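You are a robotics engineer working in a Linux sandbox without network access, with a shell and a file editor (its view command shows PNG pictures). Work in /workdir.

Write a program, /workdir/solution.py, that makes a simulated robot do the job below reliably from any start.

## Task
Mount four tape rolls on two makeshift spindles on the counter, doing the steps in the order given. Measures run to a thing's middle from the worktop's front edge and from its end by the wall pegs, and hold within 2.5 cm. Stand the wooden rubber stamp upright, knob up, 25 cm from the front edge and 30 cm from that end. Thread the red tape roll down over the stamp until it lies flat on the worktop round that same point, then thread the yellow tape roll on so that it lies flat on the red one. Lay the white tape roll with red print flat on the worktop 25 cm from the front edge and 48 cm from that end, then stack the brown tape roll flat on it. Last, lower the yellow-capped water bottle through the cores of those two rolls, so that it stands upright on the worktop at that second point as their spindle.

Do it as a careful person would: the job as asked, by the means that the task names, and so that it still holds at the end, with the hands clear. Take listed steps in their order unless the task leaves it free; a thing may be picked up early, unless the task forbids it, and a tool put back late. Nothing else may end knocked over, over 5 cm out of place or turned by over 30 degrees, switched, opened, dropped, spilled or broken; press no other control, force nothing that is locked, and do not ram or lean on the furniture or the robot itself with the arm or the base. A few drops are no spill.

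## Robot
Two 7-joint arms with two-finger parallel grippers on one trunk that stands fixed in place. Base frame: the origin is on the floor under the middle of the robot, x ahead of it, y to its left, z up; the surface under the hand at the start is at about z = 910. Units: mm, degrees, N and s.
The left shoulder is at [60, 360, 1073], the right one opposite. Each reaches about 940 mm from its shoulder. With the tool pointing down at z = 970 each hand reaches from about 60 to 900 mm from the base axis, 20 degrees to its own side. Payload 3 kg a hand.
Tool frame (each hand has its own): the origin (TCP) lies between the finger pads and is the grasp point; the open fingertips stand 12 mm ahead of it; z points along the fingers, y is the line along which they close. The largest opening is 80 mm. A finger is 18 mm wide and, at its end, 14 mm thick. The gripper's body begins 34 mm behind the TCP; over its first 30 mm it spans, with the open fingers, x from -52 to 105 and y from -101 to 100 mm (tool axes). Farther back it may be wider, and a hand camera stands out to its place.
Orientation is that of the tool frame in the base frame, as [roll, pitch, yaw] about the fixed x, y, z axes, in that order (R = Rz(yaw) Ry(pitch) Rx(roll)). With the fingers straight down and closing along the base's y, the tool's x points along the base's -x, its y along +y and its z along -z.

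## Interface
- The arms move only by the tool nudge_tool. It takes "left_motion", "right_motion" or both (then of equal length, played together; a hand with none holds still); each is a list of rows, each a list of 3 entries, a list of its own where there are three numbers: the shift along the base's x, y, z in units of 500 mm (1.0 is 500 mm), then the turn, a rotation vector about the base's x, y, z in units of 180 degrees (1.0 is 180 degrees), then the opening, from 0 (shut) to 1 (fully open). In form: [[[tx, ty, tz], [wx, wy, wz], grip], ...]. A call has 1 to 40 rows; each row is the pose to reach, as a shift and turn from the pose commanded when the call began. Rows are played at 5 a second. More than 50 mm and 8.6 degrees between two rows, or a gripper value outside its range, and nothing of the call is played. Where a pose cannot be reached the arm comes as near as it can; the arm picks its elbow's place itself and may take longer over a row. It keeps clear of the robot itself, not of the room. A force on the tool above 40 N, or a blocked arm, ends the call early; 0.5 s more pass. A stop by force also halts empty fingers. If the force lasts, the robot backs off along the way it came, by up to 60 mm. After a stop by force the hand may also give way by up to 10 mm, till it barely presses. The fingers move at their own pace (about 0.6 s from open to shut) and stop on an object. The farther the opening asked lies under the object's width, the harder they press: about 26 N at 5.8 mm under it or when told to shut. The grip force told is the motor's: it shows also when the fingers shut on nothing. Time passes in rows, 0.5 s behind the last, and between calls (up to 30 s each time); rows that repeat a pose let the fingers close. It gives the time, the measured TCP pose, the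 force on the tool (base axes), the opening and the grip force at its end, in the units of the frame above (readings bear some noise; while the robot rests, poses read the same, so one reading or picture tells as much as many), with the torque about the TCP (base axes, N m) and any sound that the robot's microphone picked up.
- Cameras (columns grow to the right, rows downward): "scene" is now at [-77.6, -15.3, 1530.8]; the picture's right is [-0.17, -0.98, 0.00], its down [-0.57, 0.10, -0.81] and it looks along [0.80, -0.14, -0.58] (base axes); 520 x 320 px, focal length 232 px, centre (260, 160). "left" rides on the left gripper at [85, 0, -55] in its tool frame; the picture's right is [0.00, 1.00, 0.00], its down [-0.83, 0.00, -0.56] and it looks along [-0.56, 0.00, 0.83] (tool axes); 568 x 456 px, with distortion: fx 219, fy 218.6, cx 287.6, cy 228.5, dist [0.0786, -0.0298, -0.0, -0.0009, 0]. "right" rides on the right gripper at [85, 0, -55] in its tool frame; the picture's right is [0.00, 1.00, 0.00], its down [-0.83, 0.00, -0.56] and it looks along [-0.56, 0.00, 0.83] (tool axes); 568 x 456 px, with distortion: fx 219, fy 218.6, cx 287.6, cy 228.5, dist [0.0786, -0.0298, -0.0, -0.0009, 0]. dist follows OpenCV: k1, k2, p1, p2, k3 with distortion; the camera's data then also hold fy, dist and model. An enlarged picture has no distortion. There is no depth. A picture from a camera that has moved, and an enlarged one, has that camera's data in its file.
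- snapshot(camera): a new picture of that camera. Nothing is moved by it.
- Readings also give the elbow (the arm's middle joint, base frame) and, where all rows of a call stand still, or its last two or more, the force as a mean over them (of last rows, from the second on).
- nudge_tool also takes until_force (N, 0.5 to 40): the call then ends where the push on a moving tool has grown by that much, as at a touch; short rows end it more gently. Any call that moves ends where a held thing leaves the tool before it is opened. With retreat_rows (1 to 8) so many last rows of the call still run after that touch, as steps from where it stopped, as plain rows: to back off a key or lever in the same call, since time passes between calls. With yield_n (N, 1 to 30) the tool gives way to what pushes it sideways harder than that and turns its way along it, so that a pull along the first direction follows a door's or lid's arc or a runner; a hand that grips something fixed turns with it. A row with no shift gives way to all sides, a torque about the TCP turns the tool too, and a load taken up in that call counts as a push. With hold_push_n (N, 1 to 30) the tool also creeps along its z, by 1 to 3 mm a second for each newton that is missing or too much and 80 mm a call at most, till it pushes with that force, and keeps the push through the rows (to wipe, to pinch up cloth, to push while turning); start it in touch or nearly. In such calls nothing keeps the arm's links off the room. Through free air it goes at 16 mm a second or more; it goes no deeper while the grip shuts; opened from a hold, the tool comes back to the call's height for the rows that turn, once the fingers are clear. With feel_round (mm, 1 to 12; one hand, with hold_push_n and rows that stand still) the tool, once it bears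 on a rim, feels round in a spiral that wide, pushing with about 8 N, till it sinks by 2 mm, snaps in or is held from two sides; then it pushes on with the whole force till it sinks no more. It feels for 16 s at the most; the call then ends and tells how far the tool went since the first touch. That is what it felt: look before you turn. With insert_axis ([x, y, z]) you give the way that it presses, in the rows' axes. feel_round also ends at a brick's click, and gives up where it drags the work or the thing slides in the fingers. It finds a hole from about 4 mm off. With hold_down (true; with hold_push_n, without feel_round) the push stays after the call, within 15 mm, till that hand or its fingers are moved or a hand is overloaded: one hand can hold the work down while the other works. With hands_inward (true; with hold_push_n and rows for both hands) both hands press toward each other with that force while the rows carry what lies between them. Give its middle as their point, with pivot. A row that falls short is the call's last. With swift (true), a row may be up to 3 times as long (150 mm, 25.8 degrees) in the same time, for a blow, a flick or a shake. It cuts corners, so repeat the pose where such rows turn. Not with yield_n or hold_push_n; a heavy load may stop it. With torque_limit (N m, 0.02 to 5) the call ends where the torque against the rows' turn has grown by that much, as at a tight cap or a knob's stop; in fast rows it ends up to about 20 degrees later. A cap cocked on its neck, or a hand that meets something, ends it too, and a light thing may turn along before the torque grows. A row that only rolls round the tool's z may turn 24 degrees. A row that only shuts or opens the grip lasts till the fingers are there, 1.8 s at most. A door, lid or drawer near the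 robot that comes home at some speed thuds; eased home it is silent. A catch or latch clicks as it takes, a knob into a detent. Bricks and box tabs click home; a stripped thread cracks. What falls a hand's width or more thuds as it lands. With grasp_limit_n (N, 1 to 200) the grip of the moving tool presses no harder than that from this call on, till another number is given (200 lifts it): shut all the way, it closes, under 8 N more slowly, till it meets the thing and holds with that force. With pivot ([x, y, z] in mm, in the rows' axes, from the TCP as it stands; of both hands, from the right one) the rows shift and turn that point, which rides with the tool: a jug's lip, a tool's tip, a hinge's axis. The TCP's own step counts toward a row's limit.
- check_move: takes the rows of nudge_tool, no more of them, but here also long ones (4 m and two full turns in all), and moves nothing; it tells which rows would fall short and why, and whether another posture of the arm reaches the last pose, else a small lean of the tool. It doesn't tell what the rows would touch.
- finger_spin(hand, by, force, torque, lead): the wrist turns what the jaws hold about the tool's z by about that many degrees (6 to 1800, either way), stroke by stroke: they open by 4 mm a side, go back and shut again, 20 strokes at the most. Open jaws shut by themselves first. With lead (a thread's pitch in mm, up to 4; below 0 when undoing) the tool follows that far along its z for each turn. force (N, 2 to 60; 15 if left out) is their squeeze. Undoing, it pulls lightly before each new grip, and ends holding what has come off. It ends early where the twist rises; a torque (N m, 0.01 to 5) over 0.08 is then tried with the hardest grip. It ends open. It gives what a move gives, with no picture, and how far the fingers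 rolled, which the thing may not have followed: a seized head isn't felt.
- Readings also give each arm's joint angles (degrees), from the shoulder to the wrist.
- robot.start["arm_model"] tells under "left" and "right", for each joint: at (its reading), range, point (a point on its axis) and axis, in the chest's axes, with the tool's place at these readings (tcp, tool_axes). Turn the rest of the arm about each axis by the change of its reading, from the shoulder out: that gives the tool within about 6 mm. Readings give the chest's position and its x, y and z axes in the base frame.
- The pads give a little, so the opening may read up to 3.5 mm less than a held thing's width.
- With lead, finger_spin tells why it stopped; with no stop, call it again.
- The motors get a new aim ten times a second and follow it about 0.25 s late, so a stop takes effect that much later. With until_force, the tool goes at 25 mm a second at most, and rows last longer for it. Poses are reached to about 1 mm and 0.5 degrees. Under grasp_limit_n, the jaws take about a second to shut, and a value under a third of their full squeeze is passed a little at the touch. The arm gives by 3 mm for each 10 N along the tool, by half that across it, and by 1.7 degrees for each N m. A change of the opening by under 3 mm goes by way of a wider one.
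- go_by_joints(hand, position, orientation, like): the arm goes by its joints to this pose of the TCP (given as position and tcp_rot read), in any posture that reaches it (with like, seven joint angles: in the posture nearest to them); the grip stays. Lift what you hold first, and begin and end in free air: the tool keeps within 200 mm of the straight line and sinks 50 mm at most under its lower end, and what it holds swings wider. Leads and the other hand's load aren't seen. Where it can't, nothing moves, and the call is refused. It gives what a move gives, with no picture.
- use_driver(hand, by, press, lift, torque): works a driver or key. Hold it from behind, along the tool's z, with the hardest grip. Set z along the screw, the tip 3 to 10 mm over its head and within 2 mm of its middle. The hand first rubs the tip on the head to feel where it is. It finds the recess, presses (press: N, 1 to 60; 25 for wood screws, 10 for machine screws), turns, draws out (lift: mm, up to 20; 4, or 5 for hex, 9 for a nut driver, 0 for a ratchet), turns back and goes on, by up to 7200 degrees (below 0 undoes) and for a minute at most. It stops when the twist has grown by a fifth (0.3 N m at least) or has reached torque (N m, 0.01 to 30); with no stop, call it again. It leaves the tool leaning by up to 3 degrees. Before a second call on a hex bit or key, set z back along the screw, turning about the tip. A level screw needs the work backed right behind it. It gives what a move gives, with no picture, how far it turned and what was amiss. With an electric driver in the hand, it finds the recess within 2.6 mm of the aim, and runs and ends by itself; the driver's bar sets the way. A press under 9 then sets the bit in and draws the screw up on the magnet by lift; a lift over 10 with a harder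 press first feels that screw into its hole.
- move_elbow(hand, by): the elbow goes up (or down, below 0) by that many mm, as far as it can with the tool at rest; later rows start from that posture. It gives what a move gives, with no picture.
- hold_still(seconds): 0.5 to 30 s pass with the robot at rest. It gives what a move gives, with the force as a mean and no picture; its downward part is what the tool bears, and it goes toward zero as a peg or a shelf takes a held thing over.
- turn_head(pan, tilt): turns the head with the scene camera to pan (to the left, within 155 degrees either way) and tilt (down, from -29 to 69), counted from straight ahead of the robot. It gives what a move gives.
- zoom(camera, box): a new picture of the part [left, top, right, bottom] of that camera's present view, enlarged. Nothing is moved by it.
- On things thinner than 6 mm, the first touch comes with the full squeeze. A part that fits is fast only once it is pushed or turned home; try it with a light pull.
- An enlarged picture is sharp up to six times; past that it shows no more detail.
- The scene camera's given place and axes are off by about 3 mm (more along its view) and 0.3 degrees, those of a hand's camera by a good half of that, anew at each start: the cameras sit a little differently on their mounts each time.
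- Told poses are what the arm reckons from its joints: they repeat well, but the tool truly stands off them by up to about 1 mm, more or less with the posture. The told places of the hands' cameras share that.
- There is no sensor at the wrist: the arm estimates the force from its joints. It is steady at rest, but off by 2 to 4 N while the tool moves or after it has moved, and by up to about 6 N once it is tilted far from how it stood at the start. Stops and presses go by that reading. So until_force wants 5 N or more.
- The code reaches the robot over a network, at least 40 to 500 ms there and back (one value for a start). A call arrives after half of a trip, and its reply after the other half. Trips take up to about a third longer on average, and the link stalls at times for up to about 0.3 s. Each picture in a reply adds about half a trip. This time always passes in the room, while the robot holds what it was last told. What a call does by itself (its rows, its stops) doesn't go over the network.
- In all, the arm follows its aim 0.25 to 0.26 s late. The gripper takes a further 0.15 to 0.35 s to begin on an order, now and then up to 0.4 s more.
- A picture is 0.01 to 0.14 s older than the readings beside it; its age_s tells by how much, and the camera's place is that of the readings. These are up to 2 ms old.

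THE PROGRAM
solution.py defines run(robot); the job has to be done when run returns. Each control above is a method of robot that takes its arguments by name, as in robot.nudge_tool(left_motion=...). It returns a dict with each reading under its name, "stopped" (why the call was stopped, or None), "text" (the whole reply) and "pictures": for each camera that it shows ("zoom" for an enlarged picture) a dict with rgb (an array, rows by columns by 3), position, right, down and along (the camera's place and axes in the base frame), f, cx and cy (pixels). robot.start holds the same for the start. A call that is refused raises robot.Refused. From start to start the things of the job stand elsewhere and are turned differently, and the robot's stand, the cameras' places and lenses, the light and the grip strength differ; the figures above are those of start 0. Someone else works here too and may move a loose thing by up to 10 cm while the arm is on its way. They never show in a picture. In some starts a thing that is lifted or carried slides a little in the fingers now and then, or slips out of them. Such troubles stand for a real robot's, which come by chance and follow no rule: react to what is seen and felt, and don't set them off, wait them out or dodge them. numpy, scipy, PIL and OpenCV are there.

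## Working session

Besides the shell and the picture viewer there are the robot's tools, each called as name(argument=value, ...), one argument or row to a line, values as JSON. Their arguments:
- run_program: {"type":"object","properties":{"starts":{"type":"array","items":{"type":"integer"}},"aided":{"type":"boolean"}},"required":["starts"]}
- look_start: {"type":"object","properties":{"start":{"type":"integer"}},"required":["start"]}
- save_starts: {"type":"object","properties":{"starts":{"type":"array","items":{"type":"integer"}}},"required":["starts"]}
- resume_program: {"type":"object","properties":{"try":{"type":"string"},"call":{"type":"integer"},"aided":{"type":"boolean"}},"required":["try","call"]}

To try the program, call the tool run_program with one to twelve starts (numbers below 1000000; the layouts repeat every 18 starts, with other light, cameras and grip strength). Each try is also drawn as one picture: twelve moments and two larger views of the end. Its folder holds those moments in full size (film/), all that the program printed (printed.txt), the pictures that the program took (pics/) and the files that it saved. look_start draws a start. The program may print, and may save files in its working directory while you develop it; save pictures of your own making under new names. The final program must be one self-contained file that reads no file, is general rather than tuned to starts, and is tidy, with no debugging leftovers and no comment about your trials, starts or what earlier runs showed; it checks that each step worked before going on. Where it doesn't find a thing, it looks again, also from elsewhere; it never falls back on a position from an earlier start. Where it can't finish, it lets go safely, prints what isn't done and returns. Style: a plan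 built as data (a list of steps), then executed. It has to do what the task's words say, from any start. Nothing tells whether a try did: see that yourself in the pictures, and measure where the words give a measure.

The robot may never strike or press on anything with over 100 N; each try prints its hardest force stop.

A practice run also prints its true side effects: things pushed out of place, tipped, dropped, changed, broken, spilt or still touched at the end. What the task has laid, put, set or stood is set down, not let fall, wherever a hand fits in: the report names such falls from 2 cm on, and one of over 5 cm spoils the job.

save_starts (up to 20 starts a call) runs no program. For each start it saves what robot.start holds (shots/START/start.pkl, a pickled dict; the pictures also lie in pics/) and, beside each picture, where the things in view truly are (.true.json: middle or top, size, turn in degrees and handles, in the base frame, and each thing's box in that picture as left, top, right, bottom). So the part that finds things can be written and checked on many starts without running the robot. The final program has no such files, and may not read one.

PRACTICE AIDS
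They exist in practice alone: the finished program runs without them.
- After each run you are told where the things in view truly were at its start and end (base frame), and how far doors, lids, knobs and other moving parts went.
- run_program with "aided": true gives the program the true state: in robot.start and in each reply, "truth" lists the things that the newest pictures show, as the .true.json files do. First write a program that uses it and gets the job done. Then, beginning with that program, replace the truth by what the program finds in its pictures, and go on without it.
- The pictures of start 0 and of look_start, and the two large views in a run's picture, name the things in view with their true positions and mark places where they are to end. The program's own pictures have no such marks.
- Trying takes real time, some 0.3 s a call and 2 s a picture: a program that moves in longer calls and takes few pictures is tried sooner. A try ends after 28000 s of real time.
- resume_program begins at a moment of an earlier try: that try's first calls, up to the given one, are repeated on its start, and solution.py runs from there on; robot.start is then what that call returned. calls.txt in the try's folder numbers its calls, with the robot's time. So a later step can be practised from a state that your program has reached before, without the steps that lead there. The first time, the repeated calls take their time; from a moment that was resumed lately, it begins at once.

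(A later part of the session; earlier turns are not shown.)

```bash
cd /workdir; cat src/p4_plan.py src/p5_job.py
```

```text
# ---------------------------------------------------------------------- choosing grips and ways

HOVER = 70  # how far back from a grip the hand takes its close look


@dataclass(frozen=True)
class Grip:
    at: tuple       # the TCP in the thing's frame
    lean: float
    opening: float  # on the way in
    squeeze: float  # the opening asked while holding
    release: float  # on the way out
    cost: float = 0

    def tool(self, pose, angle):
        return pose @ pose_of(rotation=turn("Z", angle)) @ pose_of(self.at, pointing(0, self.lean))


def grips_for(name, pose, on_stamp):
    """Ways to hold a thing. A roll is taken by its wall, and high up if the hand must clear the stamp's knob."""
    kind, fallen = SHAPES[name].kind, tilt_of(pose) > 45
    if kind == "roll":
        return [Grip((0, side * 43.7, 48 if on_stamp else 36), lean, 34, 0, 20, abs(lean))
                for side in (1, -1) for lean in ((45, -45) if fallen else (0, 25))]
    if kind == "stamp" and fallen:
        return [Grip((3 * np.sign(lean), 0, 56), lean, 60, 26, 60) for lean in (40, 45, -45)]
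    if kind == "stamp":
        return [Grip((0, 0, 50), lean, 60, 26, 60, abs(lean - 10) / 2) for lean in (10, 0, 20, 30)]
    return [Grip((0, 0, 203), lean, 70, 0, 70, abs(lean - 50) / 4) for lean in (50, 40, 30, 60)]


def gap_to(points, side, tool, opening, load=None):
    """Least distance from the hand, its wrist and its load to the points."""
    points = points[np.linalg.norm(points - (tool[:3, 3] - 60 * tool[:3, 2]), axis=1) < 300]
    if not len(points):
        return np.inf
    local = place(inverse(tool), points)
    gap = min(box_distance(hand_boxes(opening), local),
              np.linalg.norm(points - wrist_of(side, tool), axis=1).min() - WRIST_RADIUS)
    if load:
        shape, (x, y, z) = SHAPES[load.name], place(inverse(load.seat), local).T
        over = np.array([np.hypot(x, y) - shape.radius, abs(z - shape.height / 2) - shape.height / 2])
        gap = min(gap, (np.linalg.norm(np.maximum(over, 0), axis=0) + np.minimum(over.max(0), 0)).min())
    return gap


@dataclass
class Room:
    """What a hand has to keep clear of."""
    things: np.ndarray
    clutter: np.ndarray

    def cost(self, side, tool, opening, load=None, margin=20):
        """What speaks against a hand at this pose: infinite if it is out of reach or strikes something."""
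        reach, joint = spare_reach(side, tool), last_joint(side, tool)
        lowest = (tool[2, 3] + (hand_boxes(opening) * tool[2, :3, None]).min(2).sum(1)).min()
        if reach < 3 or not -200 < joint < 108 or tool[2, 2] > -0.45 or lowest < WORKTOP_Z + 1:
            return np.inf
        gap = gap_to(self.things, side, tool, opening, load)
        if gap < 1.5:
            return np.inf
        return (4 * max(margin - gap, 0) + 1.5 * max(12 - gap_to(self.clutter, side, tool, opening, load), 0)
                + max(20 - reach, 0) + (abs(joint + 15) / 45) ** 2)

    def best(self, side, tools, opening, shifts):
        """The cheapest of some tool poses, each judged at shifts(tool) as well, and its cost."""
        ranked = sorted(((self.cost(side, tool, opening), index) for index, tool in enumerate(tools)))
        best = (np.inf, None)
        for cost, index in ranked:
            if cost >= best[0]:
                break
            cost = max(cost, *(self.cost(side, pose, opening) for pose in shifts(tools[index])))
            best = min(best, (cost, tools[index]), key=itemgetter(0))
        return best

    def way_cost(self, side, way, opening, load, bound):
        """The worst cost along a way; it is not followed farther once that passes the bound."""
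        worst = 0
        for start, goal in zip(way, way[1:]):
            pose_at, length, angle = blend(side, start, goal)
            for share in np.linspace(0, 1, int(length / 22 + angle / 12) + 2)[1:]:
                worst = max(worst, self.cost(side, pose_at(share), opening, load))
                if worst >= bound:
                    return np.inf
        return worst

    def route(self, hand, goal):
        """Poses by which the hand gets to the goal. A load is kept as low as it can be."""
        def via(share, aside, z):
            pose = pose_at(share)
            pose[:3, 3] = [*(pose[:2, 3] + aside), z]
            for _ in range(8):
                inward = unit((SHOULDERS[hand.side] - pose[:3, 3]) * [1, 1, 0])
                pose = shifted(pose, inward * max(12 - spare_reach(hand.side, pose), 0))
            return pose

        def effort(way):
            points = np.array([pose[:3, 3] for pose in way])
            heights = (points[1:, 2] + points[:-1, 2]) / 2 - points[:, 2].min()
            return np.linalg.norm(np.diff(points, axis=0), axis=1) @ (1 + heights / (150 if hand.load else 1500)) / 20

        pose_at = blend(hand.side, hand.tool, goal)[0]
        ways = [[hand.tool, goal]]
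        for rise, aside in product((0, 30, 70, 120, 180), ((0, 0), (-90, 0), (-180, 0), (0, 120), (0, -120))):
            z = min(max(hand.tool[2, 3], goal[2, 3]) + rise, 1330)
            first, last = via(0, (0, 0), z), via(1, (0, 0), z)
            ways += [[hand.tool, via(share, aside, z), goal] for share in (0, 0.35, 0.65, 1)]
            ways += [[hand.tool, first, via(0.5, aside, z), last, goal], [hand.tool, via(0, aside, z), via(1, aside, z), goal]]
        floor = self.cost(hand.side, goal, hand.opening, hand.load)
        least, chosen = np.inf, None
        for base, way in sorted(((effort(way) + len(way), way) for way in ways), key=itemgetter(0)):
            if base + floor >= least:
                break
            cost = base + self.way_cost(hand.side, way, hand.opening, hand.load, least - base)
            if cost < least:
                least, chosen = cost, way
        if chosen is None:
            raise Trouble(f"the {hand.side} hand has no free way")
        return chosen[1:]


# ------------------------------------------------------------------------- what is known so far


@dataclass
class Sighting:
    pose: np.ndarray
    error: float = 99.0  # about how far off the pose may be
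    side: str = None     # the hand that saw it


class Scene:
    """The worktop and the things on it, as last seen."""

    def __init__(self):
        self.known, self.corner, self.clutter = {}, None, np.zeros((0, 3))

    @property
    def poses(self):
        return {name: sighting.pose for name, sighting in self.known.items()}

    def accept(self, name, fit, side):
        """Take a fit over unless it only agrees with a sharper one."""
        old = self.known.get(name)
        if old is None or fit.error < 1.3 * old.error or moved(name, old.pose, fit.pose) > 2.5 * fit.error + old.error:
            self.known[name] = Sighting(fit.pose, fit.error, side)

    def track(self, name, view, side):
        """Look for a thing where it was last seen. Gives None if that place is not in view."""
        if name not in self.known:
            return False
        fit = settle(name, view, self.known[name].pose, self.poses)
        if convincing(fit):
            self.accept(name, fit, side)
            return True
        return False if fit.seen > 0.5 and fit.support < 0.42 else None

    def find(self, name, views):
        """Look for a thing all over some pictures, each paired with the side of its hand."""
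        for fallen in (False, True):
            fits = [(search(name, view, self.poses, fallen), side) for view, side in views]
            fits = [(fit, side) for fit, side in fits if convincing(fit, 0.4) and self.is_possible(name, fit.pose)]
            if fits:
                self.known.pop(name, None)
                self.accept(name, *max(fits, key=lambda each: merit(each[0]) / each[0].error ** 0.25))
                return True
        return False

    def is_possible(self, name, pose):
        """Whether a thing could be there: neither sunk in the worktop, nor afloat, nor inside another."""
        points = place(pose, SHAPES[name].points)
        sunk = [SHAPES[other].contains(place(inverse(at), points), -3).mean()
                for other, at in self.poses.items() if other != name and self.known[other].error < 99]
        return WORKTOP_Z - 8 < points[:, 2].min() < WORKTOP_Z + 110 and max(sunk, default=0) < 0.1

    def watch(self, view, side, names):
        """Bring the named things up to date from one picture. Gives those that are gone from their places."""
        return [name for name in names if self.track(name, view, side) is False and not self.find(name, [(view, side)])]

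    def spot(self, step):
        front, end = step.spot
        return pose_of(place(self.corner, np.array([front, -end, step.height])))

    def goal(self, step):
        """Where the step's thing is to go: on the spot, but centred on what it goes over or into."""
        goal = self.spot(step)
        if step.centre_on:
            goal[:2, 3] = self.known[step.centre_on].pose[:2, 3]
        return goal

    def is_done(self, step):
        if self.corner is None or not {step.thing, step.centre_on or step.thing} <= self.known.keys():
            return False
        pose, goal = self.known[step.thing].pose, self.goal(step)
        return (apart(pose, self.spot(step)) < 17 and tilt_of(pose) < 4 and abs(pose[2, 3] - goal[2, 3]) < 6
                and apart(pose, goal) < {"stamp": 17, "white": 17, "brown": 5}.get(step.thing, 11))

    def overlapping(self, name, pose):
        """The other things that stand within a thing's footprint at this pose."""
        middle = middle_of(name, pose)[:2]
        return [other for other, at in self.poses.items() if other != name and
                np.linalg.norm(place(at, SHAPES[other].points)[:, :2] - middle, axis=1).min() < SHAPES[name].radius + 8]

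    def headroom(self, name, pose):
        """How far a thing has to rise from this pose before it can go sideways."""
        tops = [place(self.poses[other], SHAPES[other].points)[:, 2].max() for other in self.overlapping(name, pose)]
        return max([32] + [top + 14 - lowest(name, pose) for top in tops])

    def room(self, without=()):
        points = [place(at, SHAPES[name].points) for name, at in self.poses.items() if name not in without]
        return Room(np.vstack([np.zeros((0, 3)), *points]), self.clutter)

    def free_spots(self, name, near):
        """Clear places on the worktop, away from both spindles, the nearest first."""
        room, radius = self.room([name]), SHAPES[name].radius
        taken = cKDTree(np.vstack([room.things, room.clutter, np.zeros((1, 3))])[:, :2])
        spots = [pose_of(place(self.corner, np.array([front, -end, 0.0])))
                 for front, end in product(range(80, 330, 25), range(80, 760, 25))]
        spots = [spot for spot in spots if taken.query(spot[:2, 3])[0] > radius + 35
                 and min(apart(spot, self.spot(step)) for step in PLAN) > radius + 95]
        return sorted(spots, key=lambda spot: apart(spot, near))


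def moved(name, before, after):
    axis = np.outer([0, SHAPES[name].height], UP)
    return np.linalg.norm(place(before, axis) - place(after, axis), axis=1).max()


# ------------------------------------------------------------------------------------- the work

PARKED = {"left": pose_of((500, 370, 1200), pointing(-35)), "right": pose_of((500, -420, 1200), pointing(35))}
LOOKOUTS = [
    ("left", pose_of((610, 190, 1190), pointing(0, -20))),
    ("left", PARKED["left"]),
    ("right", pose_of((540, -170, 1230), pointing(0, 5))),
    ("right", pose_of((640, -380, 1190), pointing(0, -5))),
    ("right", PARKED["right"]),
]
SPARE_LOOKOUTS = [
    ("left", pose_of((630, 290, 1170), pointing(0, -20))),
    ("left", pose_of((660, 60, 1190), pointing(-20, -5))),
    ("right", pose_of((600, -100, 1200), pointing(0, -25))),
    ("right", pose_of((680, -250, 1200), pointing(25, 0))),
    ("right", pose_of((560, -450, 1220), pointing(-10, -15))),
]


@dataclass
class Choice:
    cost: float
    hand: Hand
    grip: Grip
    tool: np.ndarray


class Worker:
    def __init__(self, robot):
        self.hands = {side: Hand(robot, side) for side in SHOULDERS}
        self.scene = Scene()

    def other(self, hand):
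        return self.hands["right" if hand.side == "left" else "left"]

    def look(self, hand):
        return hand.look(self.other(hand))

    def travel(self, hand, goal):
        room = self.scene.room([hand.load.name] if hand.load else [])
        for pose in room.route(hand, goal):
            hand.move(pose, step=24 if hand.load else 30)

    def park(self, hand):
        if np.linalg.norm(hand.tool - PARKED[hand.side]) > 5:
            self.travel(hand, PARKED[hand.side])
        if hand.opening != FULLY_OPEN:
            hand.set_opening(FULLY_OPEN)

    # Looking

    def survey(self):
        """Find the worktop's corner, all the things and the clutter, from more places if need be."""
        scene, views = self.scene, []
        for hand in self.hands.values():
            if hand.tool[2, 3] < WORKTOP_Z + 230:
                self.park(hand)
        for lookouts in (LOOKOUTS, SPARE_LOOKOUTS):
            for side, pose in lookouts:
                hand = self.hands[side]
                if views:
                    self.park(self.other(hand))
                hand.opening = FULLY_OPEN
                self.travel(hand, pose)
                views.append((self.look(hand), side))
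            missing = [name for name in SHAPES if not self.update(name, views)]
            for view, _ in views:
                if scene.corner is None:
                    scene.corner = find_corner(view, scene.poses)
            if not missing and scene.corner is not None:
                clutter = Clutter(scene.corner)
                for view, _ in views:
                    clutter.carve(view, scene.poses)
                scene.clutter = clutter.points()
                return
        for name in missing:
            scene.known.pop(name, None)
        if scene.corner is None:
            raise Trouble("the worktop's corner is not to be seen")

    def update(self, name, views):
        """Whether the thing is seen, at its old place or a new one, or else is hidden at its old place."""
        results = [self.scene.track(name, view, side) for view, side in views]
        return True in results or False not in results or self.scene.find(name, views)

    def hover(self, name, choose):
        """Bring a hand over the grip that choose() gives, till a close look finds the thing under it."""
        for _ in range(5):
            if name not in self.scene.known:
                raise Trouble(f"the {name} is not to be seen")
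            before, choice = self.scene.known[name].pose, choose()
            hand = choice.hand
            self.park(self.other(hand))
            hand.opening = choice.grip.opening
            self.travel(hand, backed(choice.tool, HOVER))
            view = self.look(hand)
            self.scene.known[name].error = 99.0
            if not (self.scene.track(name, view, hand.side) or self.scene.find(name, [(view, hand.side)])):
                self.survey()
                continue
            self.scene.watch(view, hand.side, [other for other in self.scene.known if other != name])
            after = self.scene.known[name].pose
            if moved(name, before, after) < 8:
                if tilt_of(before) + tilt_of(after) < 2:
                    choice.tool = shifted(choice.tool, after[:3, 3] - before[:3, 3])
                else:
                    choice.tool = after @ inverse(before) @ choice.tool
                return choice
        raise Trouble(f"the {name} does not stay where it was seen")

    def inspect(self, name, hand):
        """Take a close look at a thing with this hand."""
        self.hover(name, lambda: self.choose_grip(name, None, [hand]))

    def feel_load(self, hand):
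        """See how the load sits in the fingers now."""
        load, view = hand.load, self.look(hand)
        as_before = fit_thing(load.name, view, hand.tool @ load.seat, {}, FIXED)
        swings = (0,) if as_before.support > 0.5 else (0, -20, 20, -40, 40)
        fit = max((fit_thing(load.name, view, hand.tool @ pose_of(rotation=turn("Y", swing)) @ load.seat, {}, LOOSE, reaches)
                   for swing, reaches in product(swings, (FINE, COARSE))), key=merit)
        doubt = 0.15 if load.name == "stamp" else -0.05  # the stamp's shaded knob and white label mislead a free fit
        if convincing(fit) and fit.support > as_before.support + doubt:
            load.seat = inverse(hand.tool) @ fit.pose
        self.scene.known[load.name] = Sighting(hand.tool @ load.seat)
        return view

    # Choosing

    def choose_placing(self, name, side, seat, opening, goal):
        """The cheapest tool pose that has a thing, sitting so in the hand, upright at the goal; and its cost."""
        room = self.scene.room([name, *self.scene.overlapping(name, goal)])
        rise = UP * self.scene.headroom(name, goal)
        tools = [goal @ pose_of(rotation=turn("Z", angle)) @ inverse(seat) for angle in range(0, 360, 10)]
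        return room.best(side, tools, opening, lambda tool: (shifted(tool, rise), backed(tool, HOVER)))

    def choose_grip(self, name, goal, hands=None):
        """The best hand, grip and tool pose to take a thing with and bring it to the goal, if there is one."""
        scene, pose = self.scene, self.scene.known[name].pose
        near = scene.overlapping(name, pose)
        on_stamp = name == "red" or "stamp" in near and pose[2, 3] < WORKTOP_Z + 25
        room = scene.room([name, *(other for other in near if apart(pose, scene.poses[other]) < 12 or goal is None)])
        rise = UP * scene.headroom(name, pose)
        level_at = np.degrees(np.arctan2(pose[2, 1], pose[2, 0]))
        choices = []
        for hand, grip in product(hands or self.hands.values(), grips_for(name, pose, on_stamp)):
            tools = [grip.tool(pose, level_at + angle) for angle in range(0, 360, 10)]
            cost, tool = room.best(hand.side, [tool for tool in tools if abs(tool[2, 1]) < 0.15], grip.opening,
                                   lambda tool: (shifted(tool, rise), backed(tool, HOVER)))
            if goal is not None and cost < np.inf:
                cost += self.choose_placing(name, hand.side, inverse(tool) @ pose, grip.release, goal)[0]
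            if cost < np.inf:
                stretch = np.linalg.norm(tool[:3, 3] - SHOULDERS[hand.side]) / 30
                choices.append(Choice(cost + grip.cost + stretch, hand, grip, tool))
        if not choices:
            raise Trouble(f"no hand can get at the {name}")
        return min(choices, key=lambda choice: choice.cost)

    # Handling

    def pick_up(self, name, choice):
        hand, pose = choice.hand, self.scene.known[name].pose
        if not (hand.move(backed(choice.tool, HOVER - 15)) and hand.move(choice.tool, step=10, guard=8)):
            raise Trouble(f"the fingers met something on the way to the {name}")
        hand.set_opening(choice.grip.squeeze)
        if not hand.holds():
            raise Trouble(f"the fingers missed the {name}")
        hand.load = Load(name, choice.grip, inverse(hand.tool) @ pose, pose)
        rise = self.scene.headroom(name, pose)
        if not hand.move(shifted(hand.tool, UP * rise), step=12, guard=20 if rise > 40 else None):
            raise Trouble(f"the {name} is caught on something")
        self.feel_load(hand)

    def aim(self, hand, tool, goal):
        """The pose nearest to this tool pose that has the load upright at the goal."""
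        rotation = level(tool @ hand.load.seat) @ tool[:3, :3]
        return pose_of(goal[:3, 3] - rotation @ hand.load.seat[:3, 3], rotation)

    def bring_over(self, hand, goal):
        """Carry the load until it hangs over the goal; gives the picture taken there."""
        load = hand.load
        _, tool = self.choose_placing(load.name, hand.side, load.seat, load.grip.release, goal)
        if tool is None:
            raise Trouble(f"the hand has no room to set the {load.name} down")
        self.travel(hand, shifted(tool, UP * self.scene.headroom(load.name, goal)))
        return self.feel_load(hand)

    def lower(self, hand, goal):
        """Let the load down until it rests at the goal. If it rests on something too soon, lift it again."""
        load = hand.load
        tool = self.aim(hand, hand.tool, goal)
        above = shifted(tool, UP * self.scene.headroom(load.name, goal))
        hand.move(above, step=10)
        if hand.move(shifted(tool, UP * 10), step=10, guard=7):
            if load.name == "stamp":  # too light to be felt as it lands; the fingers slide down its knob
                hand.play([shifted(tool, UP * z) for z in (7, 4, 1, -2, -2)], until_force=6)
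                return True
            if "stamp" in self.scene.overlapping(load.name, goal) and goal[2, 3] < WORKTOP_Z + 25:
                tool = shifted(tool, 3 * unit((tool[:3, 3] - goal[:3, 3]) * [1, 1, 0]))  # spares the knob
                hand.move(shifted(tool, UP * 10))
            hand.move(shifted(tool, -8 * UP), step=3, guard=6)
        self.feel_load(hand)
        if (hand.tool @ load.seat)[2, 3] < goal[2, 3] + 5:
            return True
        hand.move(above, step=10)
        self.feel_load(hand)
        return False

    def let_go(self, hand):
        load, hand.load = hand.load, None
        pose = hand.tool @ load.seat
        hand.set_opening(load.grip.release)
        hand.move(backed(hand.tool, HOVER), step=15)
        seat = WORKTOP_Z + ROLL_HEIGHT * round((pose[2, 3] - WORKTOP_Z) / ROLL_HEIGHT)
        self.scene.known[load.name] = Sighting(pose_of([*pose[:2, 3], seat], level(pose) @ pose[:3, :3]))
        view = self.look(hand)
        if not self.scene.track(load.name, view, hand.side):
            raise Trouble(f"the {load.name} is not where it was set down")
        if self.scene.watch(view, hand.side, [name for name in self.scene.known if name != load.name]):
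            self.survey()

    def put_aside(self, hand):
        """Set the load down on a clear part of the worktop."""
        load = hand.load
        spots = self.scene.free_spots(load.name, load.haven)
        usable = (spot for spot in spots
                  if self.choose_placing(load.name, hand.side, load.seat, load.grip.release, spot)[0] < 40)
        for spot in islice(usable, 3):
            self.bring_over(hand, spot)
            if self.lower(hand, spot):
                return self.let_go(hand)
        raise Trouble(f"there is no place to put the {load.name}")

    def clear_away(self, name, haven):
        """Move a thing to a clear part of the worktop, as near to the haven as the hand gets."""
        choice = self.hover(name, lambda: self.choose_grip(name, None))
        self.pick_up(name, choice)
        choice.hand.load.haven = haven
        self.put_aside(choice.hand)

    def in_the_way(self, step):
        """The uppermost thing that has to be moved before the step can be done, if there is one."""
        scene = self.scene
        earlier = [each.thing for each in PLAN[:PLAN.index(step)]]
        pose = scene.known[step.thing].pose
        names = [name for name in scene.overlapping(step.thing, scene.goal(step)) if name not in earlier]
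        names += [name for name in scene.overlapping(step.thing, pose) if name not in earlier
                  and apart(scene.poses[name], pose) < 45 and scene.poses[name][2, 3] > pose[2, 3] - 10 and name != "stamp"]
        return max(names, key=lambda name: middle_of(name, scene.poses[name])[2], default=None)

    def carry_out(self, step):
        scene, name = self.scene, step.thing
        if name not in scene.known:
            raise Trouble(f"the {name} is not to be seen")
        blocker = self.in_the_way(step)
        if blocker:
            return self.clear_away(blocker, scene.poses[blocker])
        try:
            hand = self.choose_grip(name, scene.goal(step)).hand
        except Trouble:  # no hand manages both ends of the way, so go part of it
            return self.clear_away(name, scene.goal(step))
        if step.centre_on and (scene.known[step.centre_on].side != hand.side or scene.known[step.centre_on].error > 2):
            self.inspect(step.centre_on, hand)
        choice = self.hover(name, lambda: self.choose_grip(name, scene.goal(step)))
        if self.next_step() is not step or self.in_the_way(step):
            return None
        hand = choice.hand
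        self.pick_up(name, choice)
        for _ in range(3):
            view = self.bring_over(hand, scene.goal(step))
            others = [other for other in scene.known if other != name]
            watcher = self.other(hand)
            gone = scene.watch(view, hand.side, others) + scene.watch(self.look(watcher), watcher.side, others)
            if step.centre_on in gone or self.next_step(name) is not step or self.in_the_way(step):
                raise Trouble(f"things have moved while the {name} was on its way")
            if self.lower(hand, scene.goal(step)):
                return self.let_go(hand)
        raise Trouble(f"the {name} does not go down into its place")

    def next_step(self, in_hand=None):
        return next((step for step in PLAN if step.thing == in_hand or not self.scene.is_done(step)), None)

    def free_hands(self):
        """After trouble: put down what is held, and draw the hands back from the things."""
        for hand in self.hands.values():
            if hand.load:
                try:
                    self.put_aside(hand)
                except Trouble as trouble:
                    print(f"Trouble: {trouble}.")
            if hand.load:
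                hand.move(shifted(hand.tool, -UP * ((hand.tool @ hand.load.seat)[2, 3] - WORKTOP_Z + 2)), 8, 6)
                opening, hand.load = hand.load.grip.release, None
                hand.set_opening(opening)
            if hand.tool[2, 3] < WORKTOP_Z + 230:
                hand.opening = max(hand.opening, min(hand.width + 8, FULLY_OPEN))
                hand.move(backed(hand.tool, 60), step=15)


def execute(worker):
    """Do the first step of the plan that is not done, till a last look round finds them all done."""
    attempts, surveyed, upset = Counter(), False, False
    while max(attempts.values(), default=0) < 7:
        step = worker.next_step()
        attempts[step] += 1
        try:
            if upset:
                worker.free_hands()
            if upset or worker.scene.corner is None or step is None:
                worker.survey()
                upset = False
                if worker.next_step() is None:
                    return
            else:
                worker.carry_out(step)
        except Trouble as trouble:
            print(f"Trouble: {trouble}.")
            upset = True
    worker.free_hands()


def run(robot):
    worker = Worker(robot)
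    try:
        execute(worker)
        for hand in worker.hands.values():
            worker.park(hand)
    except Trouble as trouble:
        print(f"Trouble: {trouble}.")
    undone = [step.words for step in PLAN if not worker.scene.is_done(step)]
    print("Not done: " + "; ".join(undone) + "." if undone else "All steps are done.")
```

```bash
cd /workdir; cat src/p1_vision.py src/p2_find.py
```

```text
# ------------------------------------------------------------------------------------ pictures


class View:
    """A picture freed of colour cast and lens distortion, with its camera's place."""

    def __init__(self, picture, white=1.0, shift=(0, 0, 0)):
        self.axes = unit(np.array([picture[key] for key in ("right", "down", "along")], float))
        self.position = np.asarray(picture["position"], float) + shift
        self.focal = float(picture["f"])
        self.centre = np.array([picture["cx"], picture["cy"]], float) - 0.5
        self.rgb = (picture["rgb"] / np.asarray(white)).astype(np.float32)
        self.clear = np.ones(self.rgb.shape[:2], np.uint8)  # where nothing is known to be in the way
        if picture.get("dist") is not None:
            ideal = np.array([[self.focal, 0, self.centre[0]], [0, self.focal, self.centre[1]], [0, 0, 1]])
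            lens = ideal.copy()
            lens[1, 1] = picture.get("fy") or self.focal
            maps = cv2.initUndistortRectifyMap(lens, np.asarray(picture["dist"], float), None, ideal,
                                               self.clear.shape[::-1], cv2.CV_32FC1)
            self.rgb = cv2.remap(self.rgb, *maps, cv2.INTER_CUBIC, borderMode=cv2.BORDER_REPLICATE).clip(0)
            self.clear = cv2.remap(self.clear, *maps, cv2.INTER_NEAREST)
        self.clear = cv2.erode(self.clear, np.ones((5, 5)), borderValue=0)
        logs = np.log(cv2.GaussianBlur(self.rgb, (0, 0), 0.8) + 0.04)
        warm, yellow = logs[..., 0] - logs[..., 1], logs[..., 1] - logs[..., 2]
        self.hue, self.saturation = np.degrees(np.arctan2(yellow, warm)), np.hypot(warm, yellow)

    def depth(self, points):
        return (points - self.position) @ self.axes[2]

    def project(self, points):
        local = (points - self.position) @ self.axes.T
        return (local[..., :2] / np.maximum(local[..., 2:], 1.0) * self.focal + self.centre).clip(-9000, 9000)

    def at_height(self, pixel, z):
        ray = np.r_[(pixel - self.centre) / self.focal, 1] @ self.axes
        return self.position + ray * (z - self.position[2]) / min(ray[2], -0.02)

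    def shows(self, points, things=None):
        """Which of the points lie in the clear part of the picture and behind none of the things."""
        seen = (self.depth(points) > 20) & (pick(self.clear, self.project(points)) > 0)
        for name, pose in (things or {}).items():
            local, eye = (place(inverse(pose), each) for each in (points, self.position))
            rays = local[:, None] + np.arange(5, 260, 5)[:, None] * unit(eye - local)[:, None]
            seen &= ~SHAPES[name].contains(rays, 2.0).any(1)
        return seen

    def without(self, parts):
        """The clear part of the picture, less what these convex parts cover."""
        clear = self.clear.copy()
        for part in parts:
            if self.depth(part).max() > 20:
                corners = cv2.convexHull(self.project(part).round().astype(np.int32))
                cv2.fillConvexPoly(clear, corners, 0)
                cv2.polylines(clear, [corners], True, 0, 5)
        return clear

    def coloured(self, hue):
        least, most, saturation = hue
        return ((self.hue - least) % 360 < most - least) & (self.saturation > saturation)


def pick(image, pixels):
    """The image's values at the nearest pixels, taking its border for what lies outside."""
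    columns, rows = np.moveaxis(np.rint(pixels).astype(int), -1, 0)
    return image[rows.clip(0, image.shape[0] - 1), columns.clip(0, image.shape[1] - 1)]


def sample(image, pixels):
    return cv2.remap(image, pixels.astype(np.float32), None, cv2.INTER_LINEAR, borderMode=cv2.BORDER_REPLICATE)


def white_point(picture):
    """The colour of mid grey in a picture of a mostly grey room."""
    pixels = picture["rgb"].reshape(-1, 3).astype(float)
    pixels = pixels[(pixels.min(1) > 30) & (pixels.max(1) < 245)]
    cast = np.median(pixels / pixels.mean(1, keepdims=True), axis=0)
    return cast * np.median(pixels.mean(1))


# ------------------------------------------------------------------- fitting outlines to edges


def outward(corners):
    sides = np.roll(corners, -1, 0) - corners
    return unit(np.c_[sides[:, 1], -sides[:, 0]])


def silhouette(view, pose, parts, tint, spacing):
    """Edge points (place in the thing, outward normal in the picture, tint) round convex parts."""
    pixels = [view.project(place(pose, part)) for part in parts]
    orders = [cv2.convexHull(each.astype(np.float32), returnPoints=False)[:, 0] for each in pixels]
    hulls = [each[order] for each, order in zip(pixels, orders)]
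    rows = []
    for part, order, hull in zip(parts, orders, hulls):
        loop = part[np.r_[order, order[0]]]
        run = np.r_[0, np.cumsum(np.linalg.norm(np.diff(loop, axis=0), axis=1) + 1e-6)]
        marks = np.arange(spacing / 2, run[-1], spacing)
        points = np.stack([np.interp(marks, run, column) for column in loop.T], 1)
        normals = outward(hull)[np.searchsorted(run, marks) - 1]
        free = np.ones(len(points), bool)
        for other in hulls:
            if other is not hull:
                sides = outward(other)
                free &= (view.project(place(pose, points)) @ sides.T - (other * sides).sum(1)).max(1) > 1.5
        rows.append(np.c_[points, normals, np.tile(tint, (len(points), 1))][free])
    return np.vstack(rows)


def line_edge(view, pose, points, along, across, tint):
    """Edge points of a line on a surface; the tint falls in the direction `across`."""
    here, ahead, aside = (view.project(place(pose, points + step)) for step in (0, along, across))
    normals = unit((ahead - here) @ [[0, -1], [1, 0]])
    normals *= np.sign(((aside - here) * normals).sum(1, keepdims=True))
    return np.c_[points, normals, np.tile(tint, (len(points), 1))]


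def edges_of(name, view, pose):
    """The edges that a thing at this pose shows to the camera."""
    shape, eye = SHAPES[name], place(inverse(pose), view.position)
    radial = ring(1, 0, 72)
    along = np.cross(UP, radial)
    rows = [silhouette(view, pose, shape.tinted, shape.tint, 4.0 if shape.kind == "roll" else 2.5)]
    if shape.kind == "roll" and not -5 < eye[2] < ROLL_HEIGHT + 5:
        face = UP * ROLL_HEIGHT * (eye[2] > 0)
        rows.append(line_edge(view, pose, CORE_RADIUS * radial + face, along, -radial, LIGHT))
        if name != "white":
            rows.append(line_edge(view, pose, TAPE_RADIUS * radial + face, along, radial, LIGHT - shape.tint / 2))
    if shape.kind == "bottle":
        points = LABEL_RADIUS * radial + LABEL_TOP * UP
        rows.append(line_edge(view, pose, points, along, UP, LIGHT)[(unit(eye - points) * radial).sum(1) > 0.1])
    return np.vstack(rows)


def seek_edges(view, pixels, normals, tints, reach):
    """Offset along each normal, within `reach` pixels, of the best fall in tint, and its contrast."""
    half = int(min(2 * reach.max(), 24)) + 1
    step = np.maximum(reach / half, 0.5)
    offsets = np.arange(-half - 5, half + 6) * step[:, None]
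    tangents = normals @ [[0, -1], [1, 0]]
    line = pixels[:, None] + offsets[..., None] * normals[:, None]
    colours = sum(sample(view.rgb, line + side * tangents[:, None]) for side in (-1.2, 0, 1.2)) / 3
    value = np.einsum("nkc,nc->nk", colours, tints)
    fall = -ndimage.gaussian_filter1d(value, 1.6, axis=1, order=1, mode="nearest") * 4
    fall /= colours.mean((1, 2))[:, None] + 0.15
    peak = (fall >= np.roll(fall, 1, 1)) & (fall > np.roll(fall, -1, 1)) & (np.abs(offsets) <= reach[:, None])
    merit = np.where(peak, np.minimum(fall, 0.25 + fall / 10) * (1 - 0.6 * (offsets / reach[:, None]) ** 2), -1)
    rows, best = np.arange(len(pixels)), merit[:, 1:-1].argmax(1) + 1
    before, top, after = (fall[rows, best + k] for k in (-1, 0, 1))
    between = np.clip((before - after) / (2 * np.minimum(before - 2 * top + after, -1e-9)), -0.5, 0.5)
    return offsets[rows, best] + between * step, np.where(peak[rows, best], top, 0)


@dataclass
class Fit:
    pose: np.ndarray
    support: float = 0.0  # share of the edges in view that were found where they should be
    seen: float = 0.0     # share of the thing's edges that were in view
    grain: float = 99.0   # size of a pixel at the thing
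    error: float = 99.0   # about how far off it may be: more from afar, and at a slant


LOOSE = (30, 30, 30, 20, 20, 20)     # how far a fit may shift along and turn about x, y and z
RESTING = (30, 30, .2, .05, .05, 20)
FIXED = (.05,) * 6
FINE, COARSE = (8, 5, 3, 2, 1.5, 1.2), (20, 14, 10, 6, 4, 2.5, 1.5, 1.2)


def fit_outline(outline, view, others, pose, middle, slack, reaches):
    """Move a pose until the edges outline(pose) lie on the picture's, where the other things let them show."""
    moved = np.zeros(6)
    prior = np.diag(1 / np.square(slack, dtype=float))
    for reach in reaches:
        pivot, every = place(pose, middle), outline(pose)
        edges = every[view.shows(place(pose, every[:, :3]), others)]
        if len(edges) < 12:
            return Fit(pose)
        points, normals = place(pose, edges[:, :3]), edges[:, 3:5]
        pixels = view.project(points)
        push = np.stack([((view.project(points + axis / 10) - pixels) * normals).sum(1) * 10
                         for axis in np.eye(3)], 1)
        scale = np.linalg.norm(push, axis=1) + 1e-6
        offset, contrast = seek_edges(view, pixels, normals, edges[:, 5:], np.maximum(reach * scale, 2.0))
        slope = np.c_[push, np.radians(np.cross(points - pivot, push))] / scale[:, None]
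        miss, grain = offset / scale, np.maximum(0.7 / scale, 0.45)
        trust = np.clip((contrast - 0.02) / 0.08, 0, 1) / grain ** 2
        change = np.zeros(6)
        for width in np.geomspace(reach, reach / 4, 5):
            weight = trust / (1 + ((miss - slope @ change) / np.maximum(width, grain)) ** 2) ** 2
            change = np.linalg.solve(slope.T * weight @ slope + prior, slope.T * weight @ miss - prior @ moved)
        moved += change
        rotation = Rotation.from_rotvec(change[3:], degrees=True).as_matrix()
        pose = pose_of(pivot + change[:3] - rotation @ pivot, rotation) @ pose
    support = np.mean((np.abs(miss - slope @ change) < 1.8 * grain) & (contrast > 0.04))
    seen, sight = len(edges) / len(every), pivot - view.position
    return Fit(pose, support, seen, np.median(1 / scale), sight @ sight / 250 / max(-sight[2], 30) / np.sqrt(seen))


PAD_BACK, PAD_TOP = 9.55, -5.0  # the black pad's rear edge from its face, and its top from the TCP


def camera_offset(view, tool, opening):
    """How far a hand's camera sits off its told place, in tool axes, judged by the black pads."""
    def pad_edges(pose):
        rows = []
        for side in (1, -1):
            y = side * (opening / 2 + PAD_BACK)
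            upright, inward = np.linspace((9, y, PAD_TOP + 1), (9, y, 7), 14), np.array([0, -side, 0])
            rows.append(line_edge(view, pose, upright, UP, inward, LIGHT))
            across = np.linspace((7, y, PAD_TOP), (-6, y, PAD_TOP), 14)
            rows.append(line_edge(view, pose, across, np.array([1, 0, 0]), UP, LIGHT))
        return np.vstack(rows)

    fit = fit_outline(pad_edges, view, {}, tool, np.zeros(3), (5, 5, 5, .01, .01, .01), (6, 4, 2, 1, 1))
    return -place(inverse(tool), fit.pose[:3, 3]) * (fit.support > 0.7)


# ------------------------------------------------------------------------------ finding things

REGION = ((350, 1200), (-750, 600))  # all that the arms can reach, in x and y


def plan_grid(cell, z):
    x, y = np.meshgrid(*(np.arange(*span, cell, dtype=float) for span in REGION), indexing="ij")
    return np.stack([x, y, np.full_like(x, z)], -1)


def middle_of(name, pose):
    return place(pose, UP * SHAPES[name].height / 2)


def lowest(name, pose):
    return place(pose, SHAPES[name].points)[:, 2].min()


def in_line(name, view, pose, things):
    """The other things that stand near the line of sight to this one."""
    sight = unit(middle_of(name, pose) - view.position)
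    return {other: at for other, at in things.items() if other != name and
            np.linalg.norm(np.cross(middle_of(other, at) - view.position, sight))
            < 50 + (SHAPES[name].height + SHAPES[other].height) / 2 + SHAPES[other].radius}


def has_colour(name, view, pose, others):
    """Whether the thing's colour shows at this pose; None if no coloured part would be in view."""
    shape, eye = SHAPES[name], place(inverse(pose), view.position)
    spots = shape.spots
    if shape.kind == "roll":
        on_side = (spots[:, 2] > 0) & (spots[:, 2] < ROLL_HEIGHT)
        normals = unit(np.where(on_side[:, None], spots * [1, 1, 0], (spots - ROLL_HEIGHT / 2) * UP))
        spots = spots[(unit(eye - spots) * normals).sum(1) > 0.15]
    spots = place(pose, spots)
    pixels = view.project(spots[view.shows(spots, others)])
    colour = view.saturation < 0.22 if name == "white" else view.coloured(shape.hue)
    return pick(colour, pixels).mean() > 0.4 if len(pixels) > 5 else None


def fit_thing(name, view, pose, things, slack=RESTING, reaches=FINE):
    """The thing near this pose. The fit has no support if the colour there is not the thing's."""
    others = in_line(name, view, pose, things)
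    fit = fit_outline(lambda at: edges_of(name, view, at), view, others, pose, UP * SHAPES[name].height / 2,
                      slack, reaches)
    coloured = has_colour(name, view, fit.pose, others)
    return fit if coloured else Fit(fit.pose, seen=0.0 if coloured is None else fit.seen)


def convincing(fit, seen=0.25):
    return fit.support > 0.58 and fit.seen > seen


def merit(fit):
    return fit.support * min(fit.seen, 0.6) ** 0.5


def settle(name, view, pose, things):
    """The thing near this pose: resting as the pose has it or, if that fits much worse, any way up."""
    fit = fit_thing(name, view, pose, things)
    if fit.support < 0.8 and fit.seen > 0.3:
        loose = fit_thing(name, view, pose, things, LOOSE, COARSE)
        seat = WORKTOP_Z + ROLL_HEIGHT * max(round((loose.pose[2, 3] - WORKTOP_Z) / ROLL_HEIGHT), 0)
        if tilt_of(loose.pose) < 10:
            upright = pose_of([*loose.pose[:2, 3], seat], level(loose.pose) @ loose.pose[:3, :3])
            fit = max(fit, fit_thing(name, view, upright, things), key=merit)
        plain = loose.grain < 1.2 and loose.seen > 0.6 or tilt_of(loose.pose) > 10 or loose.pose[2, 3] > seat + 12
        sunk = lowest(name, loose.pose) < WORKTOP_Z - 2.5 * loose.grain - 1
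        if plain and not sunk and loose.support > max(fit.support + 0.15, 0.72) and loose.seen > 0.3:
            fit = loose
    return fit


def flat_roll_guesses(name, view):
    """Poses at which the picture shows a round hole in a face of the roll's colour."""
    cell = 3
    points = plan_grid(cell, WORKTOP_Z + ROLL_HEIGHT)
    face = np.log(view.rgb.mean(2) + 0.1) if name == "white" else view.coloured(SHAPES[name].hue).astype(np.float32)
    face = sample(face, view.project(points))
    slopes = np.array([ndimage.gaussian_filter(face, 0.8, order=order) for order in ((1, 0), (0, 1))])
    slopes *= view.shows(points) / (np.linalg.norm(slopes, axis=0) + 0.04)
    spokes = np.mgrid[-16:17, -16:17] * float(cell)
    radius = np.linalg.norm(spokes, axis=0) + 1e-6
    band = np.exp(-((radius - (CORE_RADIUS if name == "white" else TAPE_RADIUS)) / 2.5) ** 2)
    votes = sum(cv2.filter2D(slope, -1, spoke / radius * band / band.sum()) for slope, spoke in zip(slopes, spokes))
    peaks = (votes == ndimage.maximum_filter(votes, 15)) & (votes > 0.12)
    return [pose_of(point - UP * ROLL_HEIGHT) for point in points[peaks][np.argsort(-votes[peaks])[:8]]]


def painted(name, view, pose):
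    """Where in the picture a thing at this pose would show its colour."""
    mask = np.zeros_like(view.clear)
    parts = [(part, 1) for part in SHAPES[name].tinted]
    if SHAPES[name].kind == "roll":
        parts.append((ring(TAPE_RADIUS, ROLL_HEIGHT * (place(inverse(pose), view.position)[2] > 25), 24), 0))
    for part, value in parts:
        cv2.fillConvexPoly(mask, cv2.convexHull(view.project(place(pose, part)).round().astype(np.int32)), value)
    return (mask & view.clear) > 0


def blob_guesses(name, view, postures, others):
    """Poses, in the given postures, that best cover the patches of the thing's colour."""
    shape = SHAPES[name]
    unexplained = view.without([place(at, part) for other, at in others.items() for part in SHAPES[other].tinted
                                if other != name and abs(SHAPES[other].hue[0] - shape.hue[0]) < 15])
    colour = view.coloured(shape.hue) & (unexplained > 0)
    count, labels, stats, middles = cv2.connectedComponentsWithStats(
        cv2.morphologyEx(colour.astype(np.uint8), cv2.MORPH_CLOSE, np.ones((3, 3))))
    anchor = np.mean([(part.min(0) + part.max(0)) / 2 for part in shape.tinted], axis=0)
    guesses = []
    for label in [label for label in np.argsort(-stats[:, 4]) if label and stats[label, 4] > 15][:8]:
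        for posture in postures:
            point = view.at_height(middles[label], WORKTOP_Z + place(posture, anchor)[2])
            if not all(low < value < high for value, (low, high) in zip(point, REGION)):
                continue
            yaws = range(0, 360, 15) if tilt_of(posture) else range(0, 180 if shape.kind == "stamp" else 1, 30)
            for yaw in yaws:
                rotation = turn("Z", yaw) @ posture[:3, :3]
                pose = pose_of(point - rotation @ anchor, rotation)
                mask = painted(name, view, pose)
                overlap = (mask & colour).sum() / (mask | (labels == label)).sum()
                guesses.append((overlap + label_share(name, view, pose), pose))
    return [pose for overlap, pose in sorted(guesses, key=lambda guess: -guess[0])[:8] if overlap > 0.05]


def label_share(name, view, pose):
    """How much of a bottle's white label shows where it should."""
    if SHAPES[name].kind != "bottle":
        return 0.0
    pixels = view.project(place(pose, lathe([(12, 70), (12, 85), (12, 100)], 8)))
    return np.mean(pick(view.rgb, pixels).min(1) > 1.1)


def search(name, view, things, fallen=False):
    """The best fit of a thing anywhere in a picture, standing as it should or fallen over."""
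    shape = SHAPES[name]
    others = {other: at for other, at in things.items() if other != name}
    if fallen:
        guesses = blob_guesses(name, view, shape.fallen, others)
    elif shape.kind == "roll":
        stacked = [shifted(at, UP * ROLL_HEIGHT) for other, at in others.items() if SHAPES[other].kind == "roll"]
        guesses = [pose for pose in flat_roll_guesses(name, view) + stacked if has_colour(name, view, pose, {})]
    else:
        guesses = blob_guesses(name, view, [np.eye(4)], others)
    fits = sorted((fit_thing(name, view, pose, others, reaches=COARSE) for pose in guesses), key=merit)
    return max((settle(name, view, fit.pose, others) for fit in fits[-2:]), key=merit, default=Fit(np.eye(4)))


# ------------------------------------------------------------------- the worktop and its clutter


def bare_grey(view, things):
    """Where a picture is light and grey, and where neither the robot nor one of the things is in the way."""
    grey = (view.saturation < 0.2) & (cv2.GaussianBlur(view.rgb.mean(2), (0, 0), 2) > 0.55)
    return grey, view.without([place(at, SHAPES[name].points * 1.1) for name, at in things.items()]) > 0


def sharpest_line(view, clear, frame, across, along):
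    """The offset, near a frame's origin, of the sharpest edge that runs from there, and its sharpness."""
    offsets = np.arange(-30.0, 31.0)
    pixels = view.project(place(frame, offsets[:, None, None] * across + np.arange(15, 480, 3)[:, None] * along))
    logs = ndimage.uniform_filter1d(np.log(sample(view.rgb, pixels) + 0.1), 9, axis=1)
    change = np.sqrt(np.linalg.norm(ndimage.gaussian_filter1d(logs, 2, axis=0, order=1), axis=2))
    sharpness = ((change - np.percentile(change, 70)) * ndimage.minimum_filter(pick(clear, pixels), 5)).mean(1)
    return offsets[sharpness.argmax()], sharpness.max()


def find_corner(view, things):
    """Frame at the worktop's front corner by the wall pegs (on the robot's left), with x pointing to the
    back. The worktop is told by its grey speckle. None unless the picture shows the corner from above."""
    grey, clear = bare_grey(view, things)
    logs = np.log(view.rgb.mean(2) + 0.1)
    speckle = np.abs(cv2.GaussianBlur(logs, (0, 0), 1) - cv2.GaussianBlur(logs, (0, 0), 2.2))
    level = np.percentile(np.r_[speckle[grey & clear], 0], 75) * 0.5
    speckled = cv2.blur((speckle > level).astype(np.float32), (13, 13)) > 0.5
    votes = np.where(grey & speckled, 1, -1) * clear

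    def quadrant(yaw):
        points = plan_grid(5, WORKTOP_Z) @ turn("Z", yaw).T
        totals = pick(votes, view.project(points))[::-1].cumsum(0)[::-1].cumsum(1)
        return totals.max(), pose_of(points.reshape(-1, 3)[totals.argmax()], turn("Z", yaw))

    def edges(yaw):
        frame, (back, left, _) = rough @ pose_of(rotation=turn("Z", yaw)), np.eye(3)
        front, sharp_front = sharpest_line(view, clear, frame, back, -left)
        end, sharp_end = sharpest_line(view, clear, frame, left, back)
        return sharp_front + sharp_end, frame @ pose_of((front, end, 0))

    def vote(xs, ys):
        points = place(corner, np.array(list(product(range(*xs, 4), range(*ys, 4), [0]))))
        cast = pick(votes, view.project(points))
        return cast.sum() / max(np.count_nonzero(cast), len(cast) / 4)

    rough = max(map(quadrant, range(-12, 13)), key=itemgetter(0))[1]
    corner = max(map(edges, np.arange(-3, 3.1, 0.2)), key=itemgetter(0))[1]
    x, y, _ = place(inverse(corner), view.position)
    inside = min(vote((10, 50), (-400, -10)), vote((10, 200), (-50, -10)))
    outside = max(vote((-60, -20), (-400, 0)), vote((-60, 120), (20, 60)))
    return corner if x > -20 > y and inside > 0.5 and outside < -0.5 else None


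class Clutter:
    """Room that may be taken up by things outside the job: dark or coloured from wherever it is seen."""

    def __init__(self, corner):
        heights = np.arange(5, 170, 15)
        cells = np.stack([plan_grid(12, WORKTOP_Z + z) for z in heights], 2)
        x, y, _ = np.moveaxis(place(inverse(corner), cells[:, :, 0]), -1, 0)
        self.cells = cells[(x > 12) & (y < -12)]
        self.marked = np.zeros(self.cells.shape[:2], bool)
        self.free = np.zeros_like(self.marked)

    def carve(self, view, things):
        pixels = view.project(self.cells)
        grey, clear = (pick(mask, pixels) for mask in bare_grey(view, things))
        seen = view.shows(self.cells) & clear
        self.marked |= seen & ~grey
        self.free |= seen & grey

    def points(self):
        return self.cells[np.cumprod(self.marked & ~self.free, axis=1) > 0]
```

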